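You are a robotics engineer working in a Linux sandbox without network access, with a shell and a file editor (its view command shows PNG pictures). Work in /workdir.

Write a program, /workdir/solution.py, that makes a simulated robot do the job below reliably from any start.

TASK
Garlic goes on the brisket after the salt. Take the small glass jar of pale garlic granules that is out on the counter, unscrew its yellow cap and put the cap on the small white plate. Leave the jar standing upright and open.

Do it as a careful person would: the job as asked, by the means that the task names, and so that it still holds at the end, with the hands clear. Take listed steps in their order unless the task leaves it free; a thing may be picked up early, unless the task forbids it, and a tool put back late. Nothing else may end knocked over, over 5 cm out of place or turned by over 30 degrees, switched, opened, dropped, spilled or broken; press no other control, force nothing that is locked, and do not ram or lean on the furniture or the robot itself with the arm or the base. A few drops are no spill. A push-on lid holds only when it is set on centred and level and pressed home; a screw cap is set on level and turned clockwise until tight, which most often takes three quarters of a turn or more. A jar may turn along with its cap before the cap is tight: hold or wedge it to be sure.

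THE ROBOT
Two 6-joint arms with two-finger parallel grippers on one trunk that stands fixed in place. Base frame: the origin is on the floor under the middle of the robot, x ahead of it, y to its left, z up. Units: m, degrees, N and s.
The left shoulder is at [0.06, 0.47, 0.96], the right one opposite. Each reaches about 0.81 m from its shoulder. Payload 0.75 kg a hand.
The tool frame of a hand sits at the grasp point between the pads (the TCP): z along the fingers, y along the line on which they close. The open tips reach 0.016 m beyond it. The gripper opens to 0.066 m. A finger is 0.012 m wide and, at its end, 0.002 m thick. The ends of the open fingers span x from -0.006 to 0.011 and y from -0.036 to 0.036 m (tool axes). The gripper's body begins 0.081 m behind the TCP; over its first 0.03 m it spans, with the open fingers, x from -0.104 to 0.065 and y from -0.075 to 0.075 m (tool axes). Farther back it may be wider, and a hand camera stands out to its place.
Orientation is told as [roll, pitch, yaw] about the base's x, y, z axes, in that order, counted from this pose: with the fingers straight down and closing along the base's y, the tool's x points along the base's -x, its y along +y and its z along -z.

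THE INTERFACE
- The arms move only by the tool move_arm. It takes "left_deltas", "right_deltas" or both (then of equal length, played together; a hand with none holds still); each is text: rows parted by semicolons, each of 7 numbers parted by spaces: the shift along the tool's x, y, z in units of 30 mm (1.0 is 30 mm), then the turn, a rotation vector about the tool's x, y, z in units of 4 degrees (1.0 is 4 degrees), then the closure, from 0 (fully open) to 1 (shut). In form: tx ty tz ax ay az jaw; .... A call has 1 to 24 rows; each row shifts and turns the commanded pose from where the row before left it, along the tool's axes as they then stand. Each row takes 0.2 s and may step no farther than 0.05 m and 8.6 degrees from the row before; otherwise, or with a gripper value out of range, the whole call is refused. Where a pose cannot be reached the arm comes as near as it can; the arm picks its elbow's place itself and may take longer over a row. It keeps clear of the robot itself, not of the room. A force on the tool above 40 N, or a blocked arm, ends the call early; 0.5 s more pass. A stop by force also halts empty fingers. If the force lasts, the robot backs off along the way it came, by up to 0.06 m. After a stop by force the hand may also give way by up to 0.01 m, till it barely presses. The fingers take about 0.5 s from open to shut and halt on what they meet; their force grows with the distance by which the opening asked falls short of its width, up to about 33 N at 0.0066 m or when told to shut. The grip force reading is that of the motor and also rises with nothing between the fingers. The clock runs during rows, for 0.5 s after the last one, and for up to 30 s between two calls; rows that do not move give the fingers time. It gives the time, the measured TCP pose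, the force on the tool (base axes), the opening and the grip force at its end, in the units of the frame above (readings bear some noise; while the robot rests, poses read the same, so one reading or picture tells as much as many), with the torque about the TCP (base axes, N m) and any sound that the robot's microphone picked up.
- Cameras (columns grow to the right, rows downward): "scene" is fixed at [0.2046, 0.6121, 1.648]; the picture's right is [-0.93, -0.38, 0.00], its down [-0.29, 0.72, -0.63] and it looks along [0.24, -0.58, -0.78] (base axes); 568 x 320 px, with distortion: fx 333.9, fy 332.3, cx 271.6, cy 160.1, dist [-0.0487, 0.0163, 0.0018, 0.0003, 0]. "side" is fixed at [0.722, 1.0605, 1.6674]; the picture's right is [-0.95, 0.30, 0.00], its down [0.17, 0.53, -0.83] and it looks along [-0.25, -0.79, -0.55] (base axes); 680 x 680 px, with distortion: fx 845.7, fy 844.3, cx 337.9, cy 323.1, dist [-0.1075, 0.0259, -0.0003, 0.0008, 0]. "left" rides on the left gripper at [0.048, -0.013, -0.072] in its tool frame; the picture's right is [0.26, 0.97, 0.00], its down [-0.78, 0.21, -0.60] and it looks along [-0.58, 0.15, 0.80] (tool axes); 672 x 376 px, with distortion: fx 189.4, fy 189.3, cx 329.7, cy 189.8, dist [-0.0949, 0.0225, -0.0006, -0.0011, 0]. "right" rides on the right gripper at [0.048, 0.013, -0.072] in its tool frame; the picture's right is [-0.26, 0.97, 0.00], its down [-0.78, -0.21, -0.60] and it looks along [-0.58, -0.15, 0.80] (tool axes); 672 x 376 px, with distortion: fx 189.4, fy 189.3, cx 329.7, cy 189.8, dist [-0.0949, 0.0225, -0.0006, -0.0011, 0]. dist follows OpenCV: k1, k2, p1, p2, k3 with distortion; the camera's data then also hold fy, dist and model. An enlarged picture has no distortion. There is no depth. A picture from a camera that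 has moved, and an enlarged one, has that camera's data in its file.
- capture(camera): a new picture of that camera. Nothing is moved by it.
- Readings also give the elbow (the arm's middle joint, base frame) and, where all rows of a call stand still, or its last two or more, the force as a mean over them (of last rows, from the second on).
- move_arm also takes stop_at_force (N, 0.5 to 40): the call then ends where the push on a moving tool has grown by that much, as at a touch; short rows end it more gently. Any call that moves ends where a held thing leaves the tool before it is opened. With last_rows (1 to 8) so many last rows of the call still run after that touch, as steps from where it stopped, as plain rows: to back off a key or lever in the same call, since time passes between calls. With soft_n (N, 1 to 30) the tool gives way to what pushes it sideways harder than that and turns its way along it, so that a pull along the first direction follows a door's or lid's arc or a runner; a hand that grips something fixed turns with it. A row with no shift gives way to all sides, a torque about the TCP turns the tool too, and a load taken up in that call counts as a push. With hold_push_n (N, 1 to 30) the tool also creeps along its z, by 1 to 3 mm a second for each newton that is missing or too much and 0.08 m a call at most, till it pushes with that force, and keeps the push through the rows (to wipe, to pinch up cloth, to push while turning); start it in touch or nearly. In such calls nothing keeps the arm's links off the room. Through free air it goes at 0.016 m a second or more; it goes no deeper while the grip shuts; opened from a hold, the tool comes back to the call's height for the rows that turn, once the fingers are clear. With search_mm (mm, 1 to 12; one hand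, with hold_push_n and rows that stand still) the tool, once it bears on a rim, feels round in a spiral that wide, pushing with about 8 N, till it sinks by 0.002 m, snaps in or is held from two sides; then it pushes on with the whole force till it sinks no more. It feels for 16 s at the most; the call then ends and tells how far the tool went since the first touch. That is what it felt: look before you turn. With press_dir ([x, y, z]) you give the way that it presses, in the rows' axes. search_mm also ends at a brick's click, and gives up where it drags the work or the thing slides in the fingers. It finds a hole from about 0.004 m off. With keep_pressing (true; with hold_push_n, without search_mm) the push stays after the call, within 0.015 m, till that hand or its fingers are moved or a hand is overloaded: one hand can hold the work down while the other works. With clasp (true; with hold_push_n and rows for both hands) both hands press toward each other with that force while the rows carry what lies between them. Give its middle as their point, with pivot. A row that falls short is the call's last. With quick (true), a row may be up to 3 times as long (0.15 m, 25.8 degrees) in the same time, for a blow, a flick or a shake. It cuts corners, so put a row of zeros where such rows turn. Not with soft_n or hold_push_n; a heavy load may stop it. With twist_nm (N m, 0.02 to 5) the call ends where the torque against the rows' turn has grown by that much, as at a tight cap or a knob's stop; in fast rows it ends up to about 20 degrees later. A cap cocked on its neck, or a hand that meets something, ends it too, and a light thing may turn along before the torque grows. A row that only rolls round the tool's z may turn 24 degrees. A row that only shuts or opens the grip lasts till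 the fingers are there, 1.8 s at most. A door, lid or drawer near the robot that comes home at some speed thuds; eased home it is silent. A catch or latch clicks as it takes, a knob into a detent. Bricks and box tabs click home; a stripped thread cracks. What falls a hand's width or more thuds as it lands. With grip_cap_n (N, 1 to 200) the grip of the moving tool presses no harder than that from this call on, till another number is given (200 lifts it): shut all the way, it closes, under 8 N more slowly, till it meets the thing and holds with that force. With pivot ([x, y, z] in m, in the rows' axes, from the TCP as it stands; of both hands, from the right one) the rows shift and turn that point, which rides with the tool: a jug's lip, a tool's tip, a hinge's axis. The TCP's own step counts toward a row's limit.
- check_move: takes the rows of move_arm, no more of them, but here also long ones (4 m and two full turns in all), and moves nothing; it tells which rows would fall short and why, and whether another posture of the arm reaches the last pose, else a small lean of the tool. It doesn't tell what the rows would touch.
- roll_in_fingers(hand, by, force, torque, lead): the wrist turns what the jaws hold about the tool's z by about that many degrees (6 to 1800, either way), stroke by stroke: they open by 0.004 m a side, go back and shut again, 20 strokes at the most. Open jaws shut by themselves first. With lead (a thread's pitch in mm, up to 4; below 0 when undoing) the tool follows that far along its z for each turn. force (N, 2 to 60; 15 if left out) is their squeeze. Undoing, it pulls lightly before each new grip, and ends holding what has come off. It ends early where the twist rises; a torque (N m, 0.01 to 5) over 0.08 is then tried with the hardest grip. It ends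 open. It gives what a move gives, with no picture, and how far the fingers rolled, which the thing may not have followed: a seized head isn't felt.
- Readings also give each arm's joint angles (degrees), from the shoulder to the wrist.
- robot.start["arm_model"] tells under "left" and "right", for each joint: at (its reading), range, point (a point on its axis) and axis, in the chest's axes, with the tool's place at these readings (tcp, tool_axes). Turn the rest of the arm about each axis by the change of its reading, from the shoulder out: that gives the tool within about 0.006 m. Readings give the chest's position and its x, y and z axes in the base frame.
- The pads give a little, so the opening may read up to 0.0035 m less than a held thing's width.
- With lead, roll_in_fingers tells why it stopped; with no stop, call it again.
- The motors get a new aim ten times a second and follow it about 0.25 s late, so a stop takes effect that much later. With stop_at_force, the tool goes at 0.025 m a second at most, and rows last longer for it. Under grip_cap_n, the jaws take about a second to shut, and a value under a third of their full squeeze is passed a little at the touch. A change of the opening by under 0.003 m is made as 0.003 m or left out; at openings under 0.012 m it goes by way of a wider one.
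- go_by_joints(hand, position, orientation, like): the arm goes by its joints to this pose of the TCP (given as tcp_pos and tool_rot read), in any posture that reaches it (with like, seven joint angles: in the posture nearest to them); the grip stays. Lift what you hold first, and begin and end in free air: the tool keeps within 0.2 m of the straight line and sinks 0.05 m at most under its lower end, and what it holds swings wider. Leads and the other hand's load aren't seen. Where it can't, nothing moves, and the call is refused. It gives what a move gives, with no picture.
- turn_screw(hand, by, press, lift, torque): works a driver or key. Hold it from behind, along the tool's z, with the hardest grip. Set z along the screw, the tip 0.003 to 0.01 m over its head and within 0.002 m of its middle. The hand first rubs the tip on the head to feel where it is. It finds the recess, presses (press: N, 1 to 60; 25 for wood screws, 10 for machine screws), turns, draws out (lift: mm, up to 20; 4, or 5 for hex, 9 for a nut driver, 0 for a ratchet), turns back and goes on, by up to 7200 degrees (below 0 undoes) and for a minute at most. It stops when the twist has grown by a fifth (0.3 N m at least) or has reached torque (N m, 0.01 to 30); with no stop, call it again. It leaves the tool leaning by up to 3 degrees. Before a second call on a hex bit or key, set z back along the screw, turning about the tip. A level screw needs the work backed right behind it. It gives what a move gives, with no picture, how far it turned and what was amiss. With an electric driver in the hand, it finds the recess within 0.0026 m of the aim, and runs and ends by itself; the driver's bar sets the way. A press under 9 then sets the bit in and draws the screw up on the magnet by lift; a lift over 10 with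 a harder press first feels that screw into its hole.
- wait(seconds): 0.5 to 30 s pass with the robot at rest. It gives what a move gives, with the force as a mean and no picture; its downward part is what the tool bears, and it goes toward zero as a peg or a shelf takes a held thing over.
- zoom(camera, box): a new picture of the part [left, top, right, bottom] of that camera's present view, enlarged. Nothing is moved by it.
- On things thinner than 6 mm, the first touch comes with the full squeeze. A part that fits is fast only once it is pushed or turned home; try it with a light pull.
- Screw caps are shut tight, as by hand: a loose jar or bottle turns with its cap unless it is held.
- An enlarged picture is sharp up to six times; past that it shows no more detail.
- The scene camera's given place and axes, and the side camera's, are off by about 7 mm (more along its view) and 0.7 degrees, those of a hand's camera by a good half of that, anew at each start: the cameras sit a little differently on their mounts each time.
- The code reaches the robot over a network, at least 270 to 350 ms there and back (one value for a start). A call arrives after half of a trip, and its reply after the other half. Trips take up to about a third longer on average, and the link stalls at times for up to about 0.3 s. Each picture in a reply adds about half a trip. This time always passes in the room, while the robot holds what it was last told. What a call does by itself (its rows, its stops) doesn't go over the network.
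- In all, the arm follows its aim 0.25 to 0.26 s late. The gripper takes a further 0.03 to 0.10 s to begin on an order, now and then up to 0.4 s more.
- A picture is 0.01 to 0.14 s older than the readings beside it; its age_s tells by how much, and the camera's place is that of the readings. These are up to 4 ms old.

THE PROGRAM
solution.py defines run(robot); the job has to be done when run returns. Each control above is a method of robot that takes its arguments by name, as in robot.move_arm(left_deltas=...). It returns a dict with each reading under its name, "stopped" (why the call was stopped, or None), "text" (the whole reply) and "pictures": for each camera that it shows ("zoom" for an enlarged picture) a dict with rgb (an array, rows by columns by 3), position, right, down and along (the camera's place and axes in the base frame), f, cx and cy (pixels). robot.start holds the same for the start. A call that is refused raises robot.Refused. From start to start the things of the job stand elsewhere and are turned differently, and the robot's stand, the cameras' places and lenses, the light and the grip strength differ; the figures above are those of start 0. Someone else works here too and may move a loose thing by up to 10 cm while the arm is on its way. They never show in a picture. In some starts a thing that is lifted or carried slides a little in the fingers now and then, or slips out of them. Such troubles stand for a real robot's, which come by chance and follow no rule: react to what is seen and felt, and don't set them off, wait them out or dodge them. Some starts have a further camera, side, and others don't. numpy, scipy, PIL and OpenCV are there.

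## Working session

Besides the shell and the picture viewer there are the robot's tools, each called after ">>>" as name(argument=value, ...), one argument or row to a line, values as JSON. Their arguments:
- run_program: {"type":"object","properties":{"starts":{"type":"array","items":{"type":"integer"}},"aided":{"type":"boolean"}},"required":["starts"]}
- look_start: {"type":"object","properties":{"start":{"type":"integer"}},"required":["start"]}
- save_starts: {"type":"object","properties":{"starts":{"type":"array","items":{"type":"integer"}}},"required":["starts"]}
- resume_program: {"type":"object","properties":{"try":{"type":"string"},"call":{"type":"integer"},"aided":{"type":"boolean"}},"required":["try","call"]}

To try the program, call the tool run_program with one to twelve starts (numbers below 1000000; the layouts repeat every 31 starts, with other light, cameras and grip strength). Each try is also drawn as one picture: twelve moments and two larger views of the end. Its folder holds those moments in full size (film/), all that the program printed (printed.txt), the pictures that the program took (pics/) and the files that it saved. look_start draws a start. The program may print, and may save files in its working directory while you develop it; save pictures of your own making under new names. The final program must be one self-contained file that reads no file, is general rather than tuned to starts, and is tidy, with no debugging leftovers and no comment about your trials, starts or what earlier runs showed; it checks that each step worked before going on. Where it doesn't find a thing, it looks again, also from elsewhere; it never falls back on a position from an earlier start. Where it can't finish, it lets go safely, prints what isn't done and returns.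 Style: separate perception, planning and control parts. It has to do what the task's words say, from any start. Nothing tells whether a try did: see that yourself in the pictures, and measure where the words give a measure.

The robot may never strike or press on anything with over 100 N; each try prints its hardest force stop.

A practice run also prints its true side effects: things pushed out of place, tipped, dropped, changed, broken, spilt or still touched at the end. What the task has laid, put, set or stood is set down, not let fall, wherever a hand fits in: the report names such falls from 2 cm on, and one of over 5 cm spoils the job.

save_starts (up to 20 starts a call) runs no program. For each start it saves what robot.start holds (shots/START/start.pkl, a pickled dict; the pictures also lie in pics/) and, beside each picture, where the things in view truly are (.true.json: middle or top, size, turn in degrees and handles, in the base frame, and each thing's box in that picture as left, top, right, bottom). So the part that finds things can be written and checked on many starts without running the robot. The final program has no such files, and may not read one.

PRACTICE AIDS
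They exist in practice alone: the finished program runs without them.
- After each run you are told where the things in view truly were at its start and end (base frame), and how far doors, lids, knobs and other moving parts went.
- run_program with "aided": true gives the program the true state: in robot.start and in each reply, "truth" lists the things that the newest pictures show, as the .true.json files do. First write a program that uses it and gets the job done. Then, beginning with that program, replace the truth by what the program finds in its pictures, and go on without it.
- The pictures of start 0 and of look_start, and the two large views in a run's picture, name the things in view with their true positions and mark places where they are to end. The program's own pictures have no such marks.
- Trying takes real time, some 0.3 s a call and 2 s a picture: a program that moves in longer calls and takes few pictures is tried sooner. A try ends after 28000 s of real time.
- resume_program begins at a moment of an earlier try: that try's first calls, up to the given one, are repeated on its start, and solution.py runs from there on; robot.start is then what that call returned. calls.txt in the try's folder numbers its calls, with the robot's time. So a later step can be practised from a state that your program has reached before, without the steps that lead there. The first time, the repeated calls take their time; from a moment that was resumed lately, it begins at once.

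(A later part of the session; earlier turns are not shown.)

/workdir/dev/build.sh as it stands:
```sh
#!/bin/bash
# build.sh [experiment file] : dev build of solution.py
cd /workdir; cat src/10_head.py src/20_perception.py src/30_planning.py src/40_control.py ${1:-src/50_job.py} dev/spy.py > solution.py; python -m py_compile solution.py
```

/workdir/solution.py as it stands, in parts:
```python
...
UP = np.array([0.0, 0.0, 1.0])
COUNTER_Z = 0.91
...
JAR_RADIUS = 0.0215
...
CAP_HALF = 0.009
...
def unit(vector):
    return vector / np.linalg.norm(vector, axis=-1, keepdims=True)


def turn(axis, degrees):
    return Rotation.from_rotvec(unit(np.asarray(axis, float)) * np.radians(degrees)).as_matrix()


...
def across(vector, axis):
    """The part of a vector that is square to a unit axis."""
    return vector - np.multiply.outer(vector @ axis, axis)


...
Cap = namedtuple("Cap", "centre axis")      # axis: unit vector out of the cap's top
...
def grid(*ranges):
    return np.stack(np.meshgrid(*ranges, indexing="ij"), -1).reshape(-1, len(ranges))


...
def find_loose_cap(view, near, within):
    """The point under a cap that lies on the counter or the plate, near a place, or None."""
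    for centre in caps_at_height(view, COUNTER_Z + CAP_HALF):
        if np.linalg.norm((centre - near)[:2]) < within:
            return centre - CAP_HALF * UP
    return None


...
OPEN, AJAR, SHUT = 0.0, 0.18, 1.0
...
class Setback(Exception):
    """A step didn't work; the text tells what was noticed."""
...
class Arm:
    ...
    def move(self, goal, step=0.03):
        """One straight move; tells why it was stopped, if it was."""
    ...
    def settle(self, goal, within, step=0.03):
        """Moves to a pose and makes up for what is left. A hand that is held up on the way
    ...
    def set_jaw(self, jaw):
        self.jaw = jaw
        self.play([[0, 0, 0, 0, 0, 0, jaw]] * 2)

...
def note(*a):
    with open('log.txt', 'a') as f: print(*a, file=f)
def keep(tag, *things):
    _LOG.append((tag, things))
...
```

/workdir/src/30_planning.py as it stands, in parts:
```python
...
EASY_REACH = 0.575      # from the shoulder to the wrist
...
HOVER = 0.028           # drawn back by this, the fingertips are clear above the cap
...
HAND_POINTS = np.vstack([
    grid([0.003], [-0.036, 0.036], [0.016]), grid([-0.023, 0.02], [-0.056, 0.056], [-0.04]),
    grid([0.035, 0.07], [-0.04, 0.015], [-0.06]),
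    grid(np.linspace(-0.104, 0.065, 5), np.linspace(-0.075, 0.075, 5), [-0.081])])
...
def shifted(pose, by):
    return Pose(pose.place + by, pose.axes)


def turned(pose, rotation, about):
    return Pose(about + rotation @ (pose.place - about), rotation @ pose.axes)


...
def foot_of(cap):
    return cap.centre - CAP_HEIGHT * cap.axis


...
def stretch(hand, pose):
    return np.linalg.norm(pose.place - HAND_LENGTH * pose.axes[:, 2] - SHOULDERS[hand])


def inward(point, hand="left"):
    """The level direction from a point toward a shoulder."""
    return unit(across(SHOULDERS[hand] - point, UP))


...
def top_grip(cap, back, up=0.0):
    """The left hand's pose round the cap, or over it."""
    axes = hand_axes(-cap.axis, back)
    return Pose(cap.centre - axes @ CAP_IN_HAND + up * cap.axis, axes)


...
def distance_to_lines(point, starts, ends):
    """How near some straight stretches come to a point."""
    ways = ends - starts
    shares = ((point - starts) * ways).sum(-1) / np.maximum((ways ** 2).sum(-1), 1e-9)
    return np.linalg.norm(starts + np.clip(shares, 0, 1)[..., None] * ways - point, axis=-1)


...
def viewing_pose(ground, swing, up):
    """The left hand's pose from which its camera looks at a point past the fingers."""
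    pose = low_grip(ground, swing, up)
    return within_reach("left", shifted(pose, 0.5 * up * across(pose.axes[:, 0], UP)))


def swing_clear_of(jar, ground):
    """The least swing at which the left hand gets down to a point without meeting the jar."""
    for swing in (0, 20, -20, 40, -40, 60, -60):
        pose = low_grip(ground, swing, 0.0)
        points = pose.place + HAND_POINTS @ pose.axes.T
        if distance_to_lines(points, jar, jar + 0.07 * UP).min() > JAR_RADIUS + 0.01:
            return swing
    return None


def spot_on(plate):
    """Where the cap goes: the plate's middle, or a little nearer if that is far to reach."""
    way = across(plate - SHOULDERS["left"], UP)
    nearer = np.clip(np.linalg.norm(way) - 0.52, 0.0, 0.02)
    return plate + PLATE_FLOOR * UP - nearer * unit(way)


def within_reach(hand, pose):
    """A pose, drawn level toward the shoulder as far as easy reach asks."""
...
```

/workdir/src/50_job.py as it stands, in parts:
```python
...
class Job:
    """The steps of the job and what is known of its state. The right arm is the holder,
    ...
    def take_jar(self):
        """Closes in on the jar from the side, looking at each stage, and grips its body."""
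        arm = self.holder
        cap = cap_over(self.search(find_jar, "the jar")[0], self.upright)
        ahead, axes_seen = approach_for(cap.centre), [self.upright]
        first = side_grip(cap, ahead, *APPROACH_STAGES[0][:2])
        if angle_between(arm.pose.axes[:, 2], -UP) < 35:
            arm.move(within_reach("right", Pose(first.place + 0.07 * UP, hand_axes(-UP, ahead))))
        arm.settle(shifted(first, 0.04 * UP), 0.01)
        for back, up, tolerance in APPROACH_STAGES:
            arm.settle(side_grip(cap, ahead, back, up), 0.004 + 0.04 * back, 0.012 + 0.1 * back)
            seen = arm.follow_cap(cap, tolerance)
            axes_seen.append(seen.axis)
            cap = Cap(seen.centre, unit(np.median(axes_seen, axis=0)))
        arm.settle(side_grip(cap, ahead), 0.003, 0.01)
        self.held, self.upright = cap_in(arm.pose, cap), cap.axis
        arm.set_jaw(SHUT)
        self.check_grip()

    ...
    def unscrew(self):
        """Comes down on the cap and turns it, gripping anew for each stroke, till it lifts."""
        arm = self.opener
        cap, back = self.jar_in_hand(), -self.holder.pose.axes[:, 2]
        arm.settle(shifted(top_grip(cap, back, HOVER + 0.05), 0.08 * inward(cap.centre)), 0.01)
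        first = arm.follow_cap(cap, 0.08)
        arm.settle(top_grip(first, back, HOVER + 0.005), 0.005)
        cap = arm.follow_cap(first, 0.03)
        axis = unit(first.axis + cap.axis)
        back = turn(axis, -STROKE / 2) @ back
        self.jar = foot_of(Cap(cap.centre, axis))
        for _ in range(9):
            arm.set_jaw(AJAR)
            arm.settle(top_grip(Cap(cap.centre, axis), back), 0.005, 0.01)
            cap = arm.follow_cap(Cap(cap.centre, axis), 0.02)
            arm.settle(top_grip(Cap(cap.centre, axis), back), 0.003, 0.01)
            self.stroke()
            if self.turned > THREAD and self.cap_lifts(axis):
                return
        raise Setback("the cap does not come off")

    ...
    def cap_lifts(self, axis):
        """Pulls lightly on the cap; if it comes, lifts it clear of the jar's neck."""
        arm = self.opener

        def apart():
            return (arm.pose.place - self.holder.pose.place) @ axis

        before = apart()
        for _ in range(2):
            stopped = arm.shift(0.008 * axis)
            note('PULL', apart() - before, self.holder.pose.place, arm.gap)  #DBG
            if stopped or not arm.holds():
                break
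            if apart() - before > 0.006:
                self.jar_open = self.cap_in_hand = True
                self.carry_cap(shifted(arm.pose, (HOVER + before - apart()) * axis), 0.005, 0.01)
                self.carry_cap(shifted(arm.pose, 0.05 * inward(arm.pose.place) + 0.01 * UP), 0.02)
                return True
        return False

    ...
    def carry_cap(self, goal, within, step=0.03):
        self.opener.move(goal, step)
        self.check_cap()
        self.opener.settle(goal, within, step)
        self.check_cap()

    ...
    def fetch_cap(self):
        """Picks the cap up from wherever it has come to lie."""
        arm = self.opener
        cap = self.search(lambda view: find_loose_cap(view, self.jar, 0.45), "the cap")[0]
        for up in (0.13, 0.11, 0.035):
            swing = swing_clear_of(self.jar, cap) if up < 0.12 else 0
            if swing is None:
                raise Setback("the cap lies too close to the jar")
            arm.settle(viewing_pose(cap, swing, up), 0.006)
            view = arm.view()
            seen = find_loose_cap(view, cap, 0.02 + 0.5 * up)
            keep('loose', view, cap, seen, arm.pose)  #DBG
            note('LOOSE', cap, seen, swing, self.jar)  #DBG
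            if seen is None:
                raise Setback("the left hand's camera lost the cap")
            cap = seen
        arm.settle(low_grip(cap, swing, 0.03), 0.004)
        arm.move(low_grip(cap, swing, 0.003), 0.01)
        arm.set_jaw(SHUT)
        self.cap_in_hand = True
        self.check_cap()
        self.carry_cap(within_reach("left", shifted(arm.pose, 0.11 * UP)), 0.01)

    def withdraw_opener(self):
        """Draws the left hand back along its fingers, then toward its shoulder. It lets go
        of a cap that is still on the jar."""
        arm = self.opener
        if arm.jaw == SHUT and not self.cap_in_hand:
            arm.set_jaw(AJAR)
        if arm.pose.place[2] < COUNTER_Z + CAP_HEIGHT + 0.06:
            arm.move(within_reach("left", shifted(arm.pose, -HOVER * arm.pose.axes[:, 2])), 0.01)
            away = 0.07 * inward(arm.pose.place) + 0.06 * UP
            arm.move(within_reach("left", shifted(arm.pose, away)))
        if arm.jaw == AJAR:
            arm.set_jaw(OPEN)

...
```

View /workdir/pics/t.png

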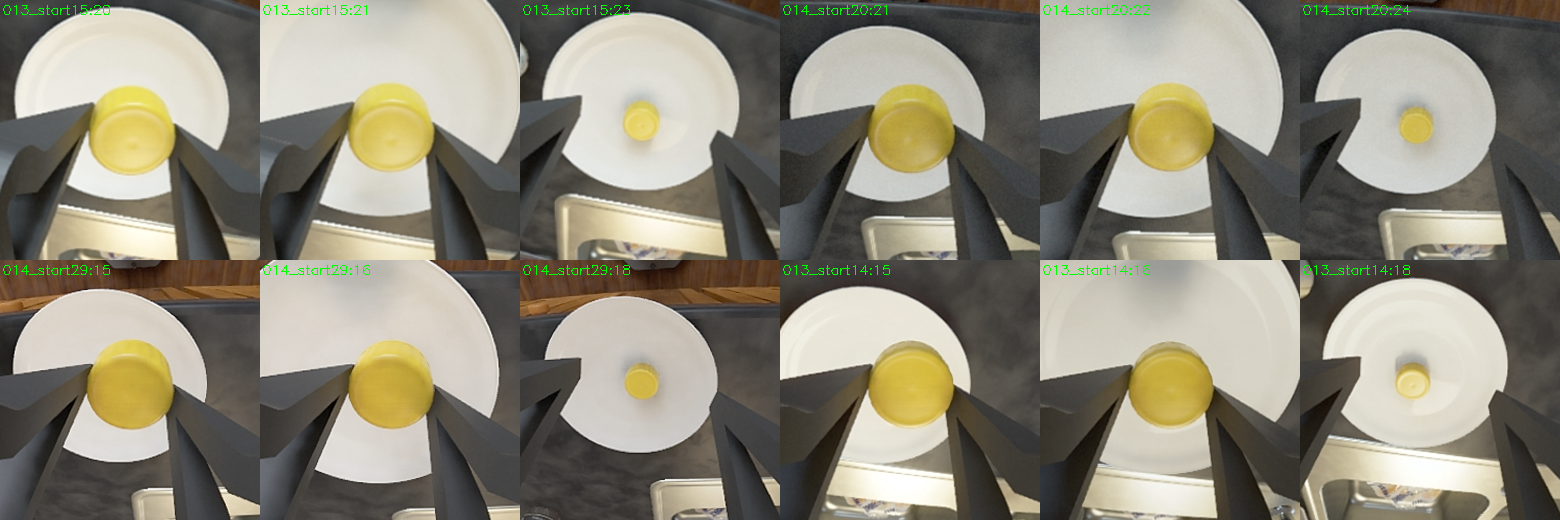

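```bash
cd /workdir && python - <<'E'
p='src/30_planning.py'; s=open(p).read()
old=s[s.index("def swing_clear_of"):s.index("def spot_on")]
s=s.replace(old,'''def picking_grip(ground, jar):
    """The left hand's pose round a cap that lies at a point, turned and leant so that it is
    in reach and clear of the jar; None if there is no such pose."""
    for lean, swing in grid((0, 12, 24, 36), (0, 25, -25, 50, -50, 75, -75)):
        toward = turn(UP, swing) @ inward(ground)
        axis = turn(np.cross(UP, toward), lean) @ UP
        pose = top_grip(Cap(ground + (CAP_HALF + 0.003) * UP, axis), -toward)
        room = distance_to_lines(pose.place + HAND_POINTS @ pose.axes.T, jar, jar + 0.08 * UP)
        if room.min() > JAR_RADIUS + 0.015 and stretch("left", drawn_back(pose, HOVER)) < EASY_REACH:
            return pose
    return None


''')
s=s.replace('''def turned(pose, rotation, about):''','''def drawn_back(pose, by):
    return shifted(pose, -by * pose.axes[:, 2])


def turned(pose, rotation, about):''')
open(p,'w').write(s)

p='src/50_job.py'; s=open(p).read()
old=s[s.index("        for up in (0.13, 0.11, 0.035):"):s.index("        arm.set_jaw(SHUT)\n        self.cap_in_hand = True")]
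s=s.replace(old,'''        arm.settle(viewing_pose(cap, 0.0, 0.15), 0.01)
        for back in (0.12, 0.04, 0.0):
            view = arm.view()
            seen = find_loose_cap(view, cap, 0.025 + 0.4 * back)
            keep('loose', view, cap, seen, arm.pose)  #DBG
            note('LOOSE', cap, seen, self.jar)  #DBG
            if seen is None:
                raise Setback("the left hand's camera lost the cap")
            cap, grip = seen, picking_grip(seen, self.jar)
            if grip is None:
                raise Setback("the left hand can't get at the cap")
            arm.settle(within_reach("left", drawn_back(grip, back)), 0.005, 0.01 + 0.15 * back)
''')
s=s.replace("""                self.carry_cap(shifted(arm.pose, 0.05 * inward(arm.pose.place) + 0.01 * UP), 0.02)
""","""                way = 0.05 * unit(across(self.plate - arm.pose.place, UP)) + 0.01 * UP
                self.carry_cap(within_reach("left", shifted(arm.pose, way)), 0.02)
""")
s=s.replace("""arm.move(within_reach("left", shifted(arm.pose, -HOVER * arm.pose.axes[:, 2])), 0.01)""","""arm.move(within_reach("left", drawn_back(arm.pose, HOVER)), 0.01)""")
s=s.replace("""        self.jar = foot_of(Cap(cap.centre, axis))
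""","""        self.jar = across(foot_of(Cap(cap.centre, axis)), UP) + COUNTER_Z * UP
""")
s=s.replace("""        self.carry_cap(within_reach("left", shifted(arm.pose, 0.11 * UP)), 0.01)
""","""        self.carry_cap(within_reach("left", drawn_back(arm.pose, 0.12)), 0.01)
""")
open(p,'w').write(s)
E
cat > dev/drop.py <<'E'
_bring = Job.bring_cap
def _drop_once(self):
    if not hasattr(self, '_dropped'):
        self._dropped = True
        self.opener.set_jaw(AJAR); self.opener.set_jaw(SHUT)
    _bring(self)
Job.bring_cap = _drop_once
ROUNDS = 5
E
dev/build.sh; cat dev/drop.py >> solution.py; python -m py_compile solution.py
```

```text
(no output)
```

>>> run_program(
  starts=[23,27,12,20,5],
  aided=true,
)

```text
start 23: the program ran to its end; ended at 207 s after 118 calls; force stops 0; side effects: none; picture: runs/016_start23/film.png
truly, at the start (base frame, m): spice jar middle [0.473, -0.06, 0.96], turned -74.0 degrees; side plate middle [0.43, 0.194, 0.92], turned 97.0 degrees; lid middle [0.473, -0.06, 1.004], turned -74.0 degrees; paper towel on the roll middle [0.639, -0.383, 1.067], its own corners [[0.706, -0.399, 0.93], [0.707, -0.398, 1.201], [0.648, -0.315, 1.204], [0.653, -0.314, 0.933]], 3% lying open; paper towel on the roll middle [0.659, -0.343, 1.066], its own corners [[0.583, -0.379, 0.93], [0.563, -0.358, 1.2], [0.707, -0.398, 1.201], [0.707, -0.399, 0.93]], 5% lying open; roll of paper towels middle [0.658, -0.37, 1.069], turned -90.0 degrees; pepper lid middle [0.702, -0.166, 1.039], turned -125.0 degrees; wooden towel holder middle [0.658, -0.37, 1.089], turned -65.0 degrees; jar of black pepper middle [0.702, -0.166, 0.977], turned -125.0 degrees
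truly, at the end (base frame, m): spice jar middle [0.35, 0.047, 0.96], turned -44.0 degrees; side plate middle [0.43, 0.194, 0.92], turned 97.0 degrees; paper towel on the roll middle [0.639, -0.383, 1.067], its own corners [[0.706, -0.399, 0.93], [0.707, -0.398, 1.201], [0.648, -0.315, 1.204], [0.653, -0.314, 0.933]], 3% lying open; paper towel on the roll middle [0.659, -0.343, 1.066], its own corners [[0.583, -0.379, 0.93], [0.563, -0.358, 1.2], [0.707, -0.398, 1.201], [0.707, -0.399, 0.93]], 5% lying open; roll of paper towels middle [0.658, -0.37, 1.069], turned -90.0 degrees; wooden towel holder middle [0.658, -0.37, 1.089], turned -65.0 degrees; lid middle [0.425, 0.196, 0.925], turned -36.0 degrees; pepper lid middle [0.702, -0.166, 1.039], turned -125.0 degrees; jar of black pepper middle [0.702, -0.166, 0.977], turned -125.0 degrees; cap of the dish soap middle [0.622, 0.68, 1.117], turned 80.0 degrees; tap lever middle [0.64, 0.58, 0.98], turned to -0.0 degrees (shut 0.0, open 40.0); mixer tap spout middle [0.718, 0.52, 1.181], turned to 0.0 degrees (shut 0.0, open 60.0); bottle of dish soap middle [0.622, 0.68, 1.017], turned 80.0 degrees
truly, parts that move: tap lever turns from 0 (shut) to 40 (open) degrees: -0 at the start, -0 to -0 on the way, -0 at the end; mixer tap spout turns from 0 (shut) to 60 (open) degrees: 0 at the start, 0 to 0 on the way, 0 at the end; left spice cupboard door turns from 0 (shut) to 105 (open) degrees: 0 at the start, 0 to 0 on the way, 0 at the end
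Setback: the cap is not in the fingers
Done: the jar stands open and its cap lies on the plate.

start 27: the program ran to its end; ended at 193 s after 118 calls; force stops 0; side effects: none; picture: runs/016_start27/film.png
truly, at the start (base frame, m): spice jar middle [0.461, -0.05, 0.96], turned -13.0 degrees; side plate middle [0.428, 0.174, 0.92], turned -162.0 degrees; lid middle [0.461, -0.05, 1.004], turned -13.0 degrees
truly, at the end (base frame, m): spice jar middle [0.415, 0.013, 0.96], turned -12.0 degrees; side plate middle [0.43, 0.187, 0.92], turned -164.0 degrees; paper towel on the roll middle [0.689, -0.433, 1.067], its own corners [[0.756, -0.449, 0.93], [0.757, -0.448, 1.201], [0.698, -0.365, 1.204], [0.703, -0.364, 0.933]], 3% lying open; lid middle [0.417, 0.177, 0.936], turned 43.0 degrees; paper towel on the roll middle [0.709, -0.393, 1.066], its own corners [[0.633, -0.429, 0.93], [0.613, -0.408, 1.2], [0.757, -0.448, 1.201], [0.757, -0.449, 0.93]], 5% lying open; roll of paper towels middle [0.708, -0.42, 1.069], turned -90.0 degrees; wooden towel holder middle [0.708, -0.42, 1.089], turned -65.0 degrees; pepper lid middle [0.752, -0.216, 1.039], turned -125.0 degrees; jar of black pepper middle [0.752, -0.216, 0.977], turned -125.0 degrees; cap of the dish soap middle [0.672, 0.63, 1.117], turned 80.0 degrees; tap lever middle [0.69, 0.53, 0.98], turned to -0.0 degrees (shut 0.0, open 40.0)
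truly, parts that move: tap lever turns from 0 (shut) to 40 (open) degrees: -0 at the start, -0 to -0 on the way, -0 at the end
Setback: the cap is not in the fingers
Done: the jar stands open and its cap lies on the plate.

start 12: the program ran to its end; ended at 144 s after 86 calls; force stops 0; side effects: none; picture: runs/016_start12/film.png
truly, at the start (base frame, m): spice jar middle [0.515, -0.178, 0.96], turned -149.0 degrees; side plate middle [0.505, 0.068, 0.92], turned -15.0 degrees; lid middle [0.515, -0.178, 1.004], turned -149.0 degrees; cap of the dish soap middle [0.672, 0.58, 1.117], turned 80.0 degrees; bottle of dish soap middle [0.672, 0.58, 1.017], turned 80.0 degrees; tap lever middle [0.69, 0.48, 0.98], turned to -0.0 degrees (shut 0.0, open 40.0); mixer tap spout middle [0.768, 0.42, 1.181], turned to 0.0 degrees (shut 0.0, open 60.0); sponge middle [0.67, 0.7, 0.927]
truly, at the end (base frame, m): spice jar middle [0.393, -0.027, 0.96], turned -121.0 degrees; side plate middle [0.505, 0.068, 0.92], turned -15.0 degrees; paper towel on the roll middle [0.689, -0.483, 1.067], its own corners [[0.756, -0.499, 0.93], [0.757, -0.498, 1.201], [0.698, -0.415, 1.204], [0.703, -0.414, 0.933]], 3% lying open; paper towel on the roll middle [0.708, -0.443, 1.066], its own corners [[0.633, -0.479, 0.93], [0.613, -0.458, 1.2], [0.757, -0.498, 1.201], [0.757, -0.499, 0.93]], 5% lying open; roll of paper towels middle [0.708, -0.47, 1.069], turned -90.0 degrees; pepper lid middle [0.752, -0.266, 1.039], turned -125.0 degrees; wooden towel holder middle [0.708, -0.47, 1.089], turned -65.0 degrees; jar of black pepper middle [0.752, -0.266, 0.977], turned -125.0 degrees; cap of the dish soap middle [0.672, 0.58, 1.117], turned 80.0 degrees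; tap lever middle [0.69, 0.48, 0.98], turned to -0.0 degrees (shut 0.0, open 40.0); bottle of dish soap middle [0.672, 0.58, 1.017], turned 80.0 degrees
truly, parts that move: tap lever turns from 0 (shut) to 40 (open) degrees: -0 at the start, -0 to -0 on the way, -0 at the end; mixer tap spout turns from 0 (shut) to 60 (open) degrees: 0 at the start, 0 to 0 on the way, 0 at the end
Setback: the cap is not in the fingers
Done: the jar stands open and its cap lies on the plate.

start 20: the program ran to its end; ended at 189 s after 113 calls; force stops 0; side effects: none; picture: runs/016_start20/film.png
truly, at the start (base frame, m): spice jar middle [0.422, -0.177, 0.96], turned 106.0 degrees; side plate middle [0.398, 0.059, 0.92], turned 110.0 degrees; lid middle [0.422, -0.177, 1.004], turned 106.0 degrees; cap of the dish soap middle [0.622, 0.58, 1.117], turned 80.0 degrees; paper towel on the roll middle [0.639, -0.483, 1.067], its own corners [[0.706, -0.499, 0.93], [0.707, -0.498, 1.201], [0.648, -0.415, 1.204], [0.653, -0.414, 0.933]], 3% lying open; paper towel on the roll middle [0.659, -0.442, 1.066], its own corners [[0.583, -0.479, 0.93], [0.563, -0.458, 1.2], [0.707, -0.498, 1.201], [0.707, -0.498, 0.93]], 5% lying open; roll of paper towels middle [0.658, -0.47, 1.069], turned -90.0 degrees; bottle of dish soap middle [0.622, 0.58, 1.017], turned 80.0 degrees; tap lever middle [0.64, 0.48, 0.98], turned to -0.0 degrees (shut 0.0, open 40.0); wooden towel holder middle [0.658, -0.47, 1.089], turned -65.0 degrees; pepper lid middle [0.703, -0.266, 1.039], turned -125.0 degrees; mixer tap spout middle [0.718, 0.42, 1.181], turned to 0.0 degrees (shut 0.0, open 60.0); jar of black pepper middle [0.703, -0.266, 0.977], turned -125.0 degrees
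truly, at the end (base frame, m): spice jar middle [0.355, -0.093, 0.96], turned 128.0 degrees; side plate middle [0.408, 0.062, 0.92], turned 108.0 degrees; paper towel on the roll middle [0.659, -0.442, 1.066], its own corners [[0.583, -0.479, 0.93], [0.563, -0.458, 1.2], [0.707, -0.498, 1.201], [0.707, -0.498, 0.93]], 5% lying open; paper towel on the roll middle [0.639, -0.483, 1.067], its own corners [[0.706, -0.499, 0.93], [0.707, -0.498, 1.201], [0.648, -0.415, 1.204], [0.653, -0.414, 0.933]], 3% lying open; roll of paper towels middle [0.658, -0.47, 1.069], turned -90.0 degrees; pepper lid middle [0.703, -0.266, 1.039], turned -125.0 degrees; jar of black pepper middle [0.703, -0.266, 0.977], turned -125.0 degrees; cap of the dish soap middle [0.622, 0.58, 1.117], turned 80.0 degrees; wooden towel holder middle [0.658, -0.47, 1.089], turned -65.0 degrees; tap lever middle [0.64, 0.48, 0.98], turned to -0.0 degrees (shut 0.0, open 40.0); bottle of dish soap middle [0.622, 0.58, 1.017], turned 80.0 degrees; mixer tap spout middle [0.718, 0.42, 1.181], turned to 0.0 degrees (shut 0.0, open 60.0); lid middle [0.392, 0.069, 0.925], turned 121.0 degrees
truly, parts that move: tap lever turns from 0 (shut) to 40 (open) degrees: -0 at the start, -0 to -0 on the way, -0 at the end; mixer tap spout turns from 0 (shut) to 60 (open) degrees: 0 at the start, 0 to 0 on the way, 0 at the end; left spice cupboard door turns from 0 (shut) to 105 (open) degrees: 0 at the start, 0 to 0 on the way, 0 at the end
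Setback: the cap is not in the fingers
Done: the jar stands open and its cap lies on the plate.

start 5: the program ran to its end; ended at 183 s after 111 calls; force stops 0; side effects: none; picture: runs/016_start5/film.png
truly, at the start (base frame, m): spice jar middle [0.391, -0.093, 0.96], turned -34.0 degrees; side plate middle [0.389, 0.172, 0.92], turned 12.0 degrees; lid middle [0.391, -0.093, 1.004], turned -34.0 degrees; paper towel on the roll middle [0.639, -0.383, 1.067], its own corners [[0.706, -0.399, 0.93], [0.707, -0.398, 1.201], [0.648, -0.315, 1.204], [0.653, -0.314, 0.933]], 3% lying open; paper towel on the roll middle [0.659, -0.343, 1.066], its own corners [[0.583, -0.379, 0.93], [0.563, -0.358, 1.2], [0.707, -0.398, 1.201], [0.707, -0.399, 0.93]], 5% lying open; roll of paper towels middle [0.658, -0.37, 1.069], turned -90.0 degrees; wooden towel holder middle [0.658, -0.37, 1.089], turned -65.0 degrees; pepper lid middle [0.702, -0.166, 1.039], turned -125.0 degrees; jar of black pepper middle [0.702, -0.166, 0.977], turned -125.0 degrees
truly, at the end (base frame, m): spice jar middle [0.359, 0.025, 0.96], turned -22.0 degrees; side plate middle [0.389, 0.172, 0.92], turned 12.0 degrees; paper towel on the roll middle [0.639, -0.383, 1.067], its own corners [[0.706, -0.399, 0.93], [0.707, -0.398, 1.201], [0.648, -0.315, 1.204], [0.653, -0.314, 0.933]], 3% lying open; paper towel on the roll middle [0.659, -0.343, 1.066], its own corners [[0.583, -0.379, 0.93], [0.563, -0.358, 1.2], [0.707, -0.398, 1.201], [0.707, -0.399, 0.93]], 5% lying open; roll of paper towels middle [0.658, -0.37, 1.069], turned -90.0 degrees; wooden towel holder middle [0.658, -0.37, 1.089], turned -65.0 degrees; lid middle [0.382, 0.171, 0.936], turned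 55.0 degrees; pepper lid middle [0.702, -0.166, 1.039], turned -125.0 degrees; jar of black pepper middle [0.702, -0.166, 0.977], turned -125.0 degrees; cap of the dish soap middle [0.622, 0.68, 1.117], turned 80.0 degrees; tap lever middle [0.64, 0.58, 0.98], turned to -0.0 degrees (shut 0.0, open 40.0); mixer tap spout middle [0.718, 0.52, 1.181], turned to 0.0 degrees (shut 0.0, open 60.0); bottle of dish soap middle [0.622, 0.68, 1.017], turned 80.0 degrees
truly, parts that move: tap lever turns from 0 (shut) to 40 (open) degrees: -0 at the start, -0 to -0 on the way, -0 at the end; mixer tap spout turns from 0 (shut) to 60 (open) degrees: 0 at the start, 0 to 0 on the way, 0 at the end; left spice cupboard door turns from 0 (shut) to 105 (open) degrees: 0 at the start, 0 to 0 on the way, 0 at the end
Setback: the cap is not in the fingers
Done: the jar stands open and its cap lies on the plate.
```

```bash
cd /workdir && dev/build.sh
```

```text
(no output)
```

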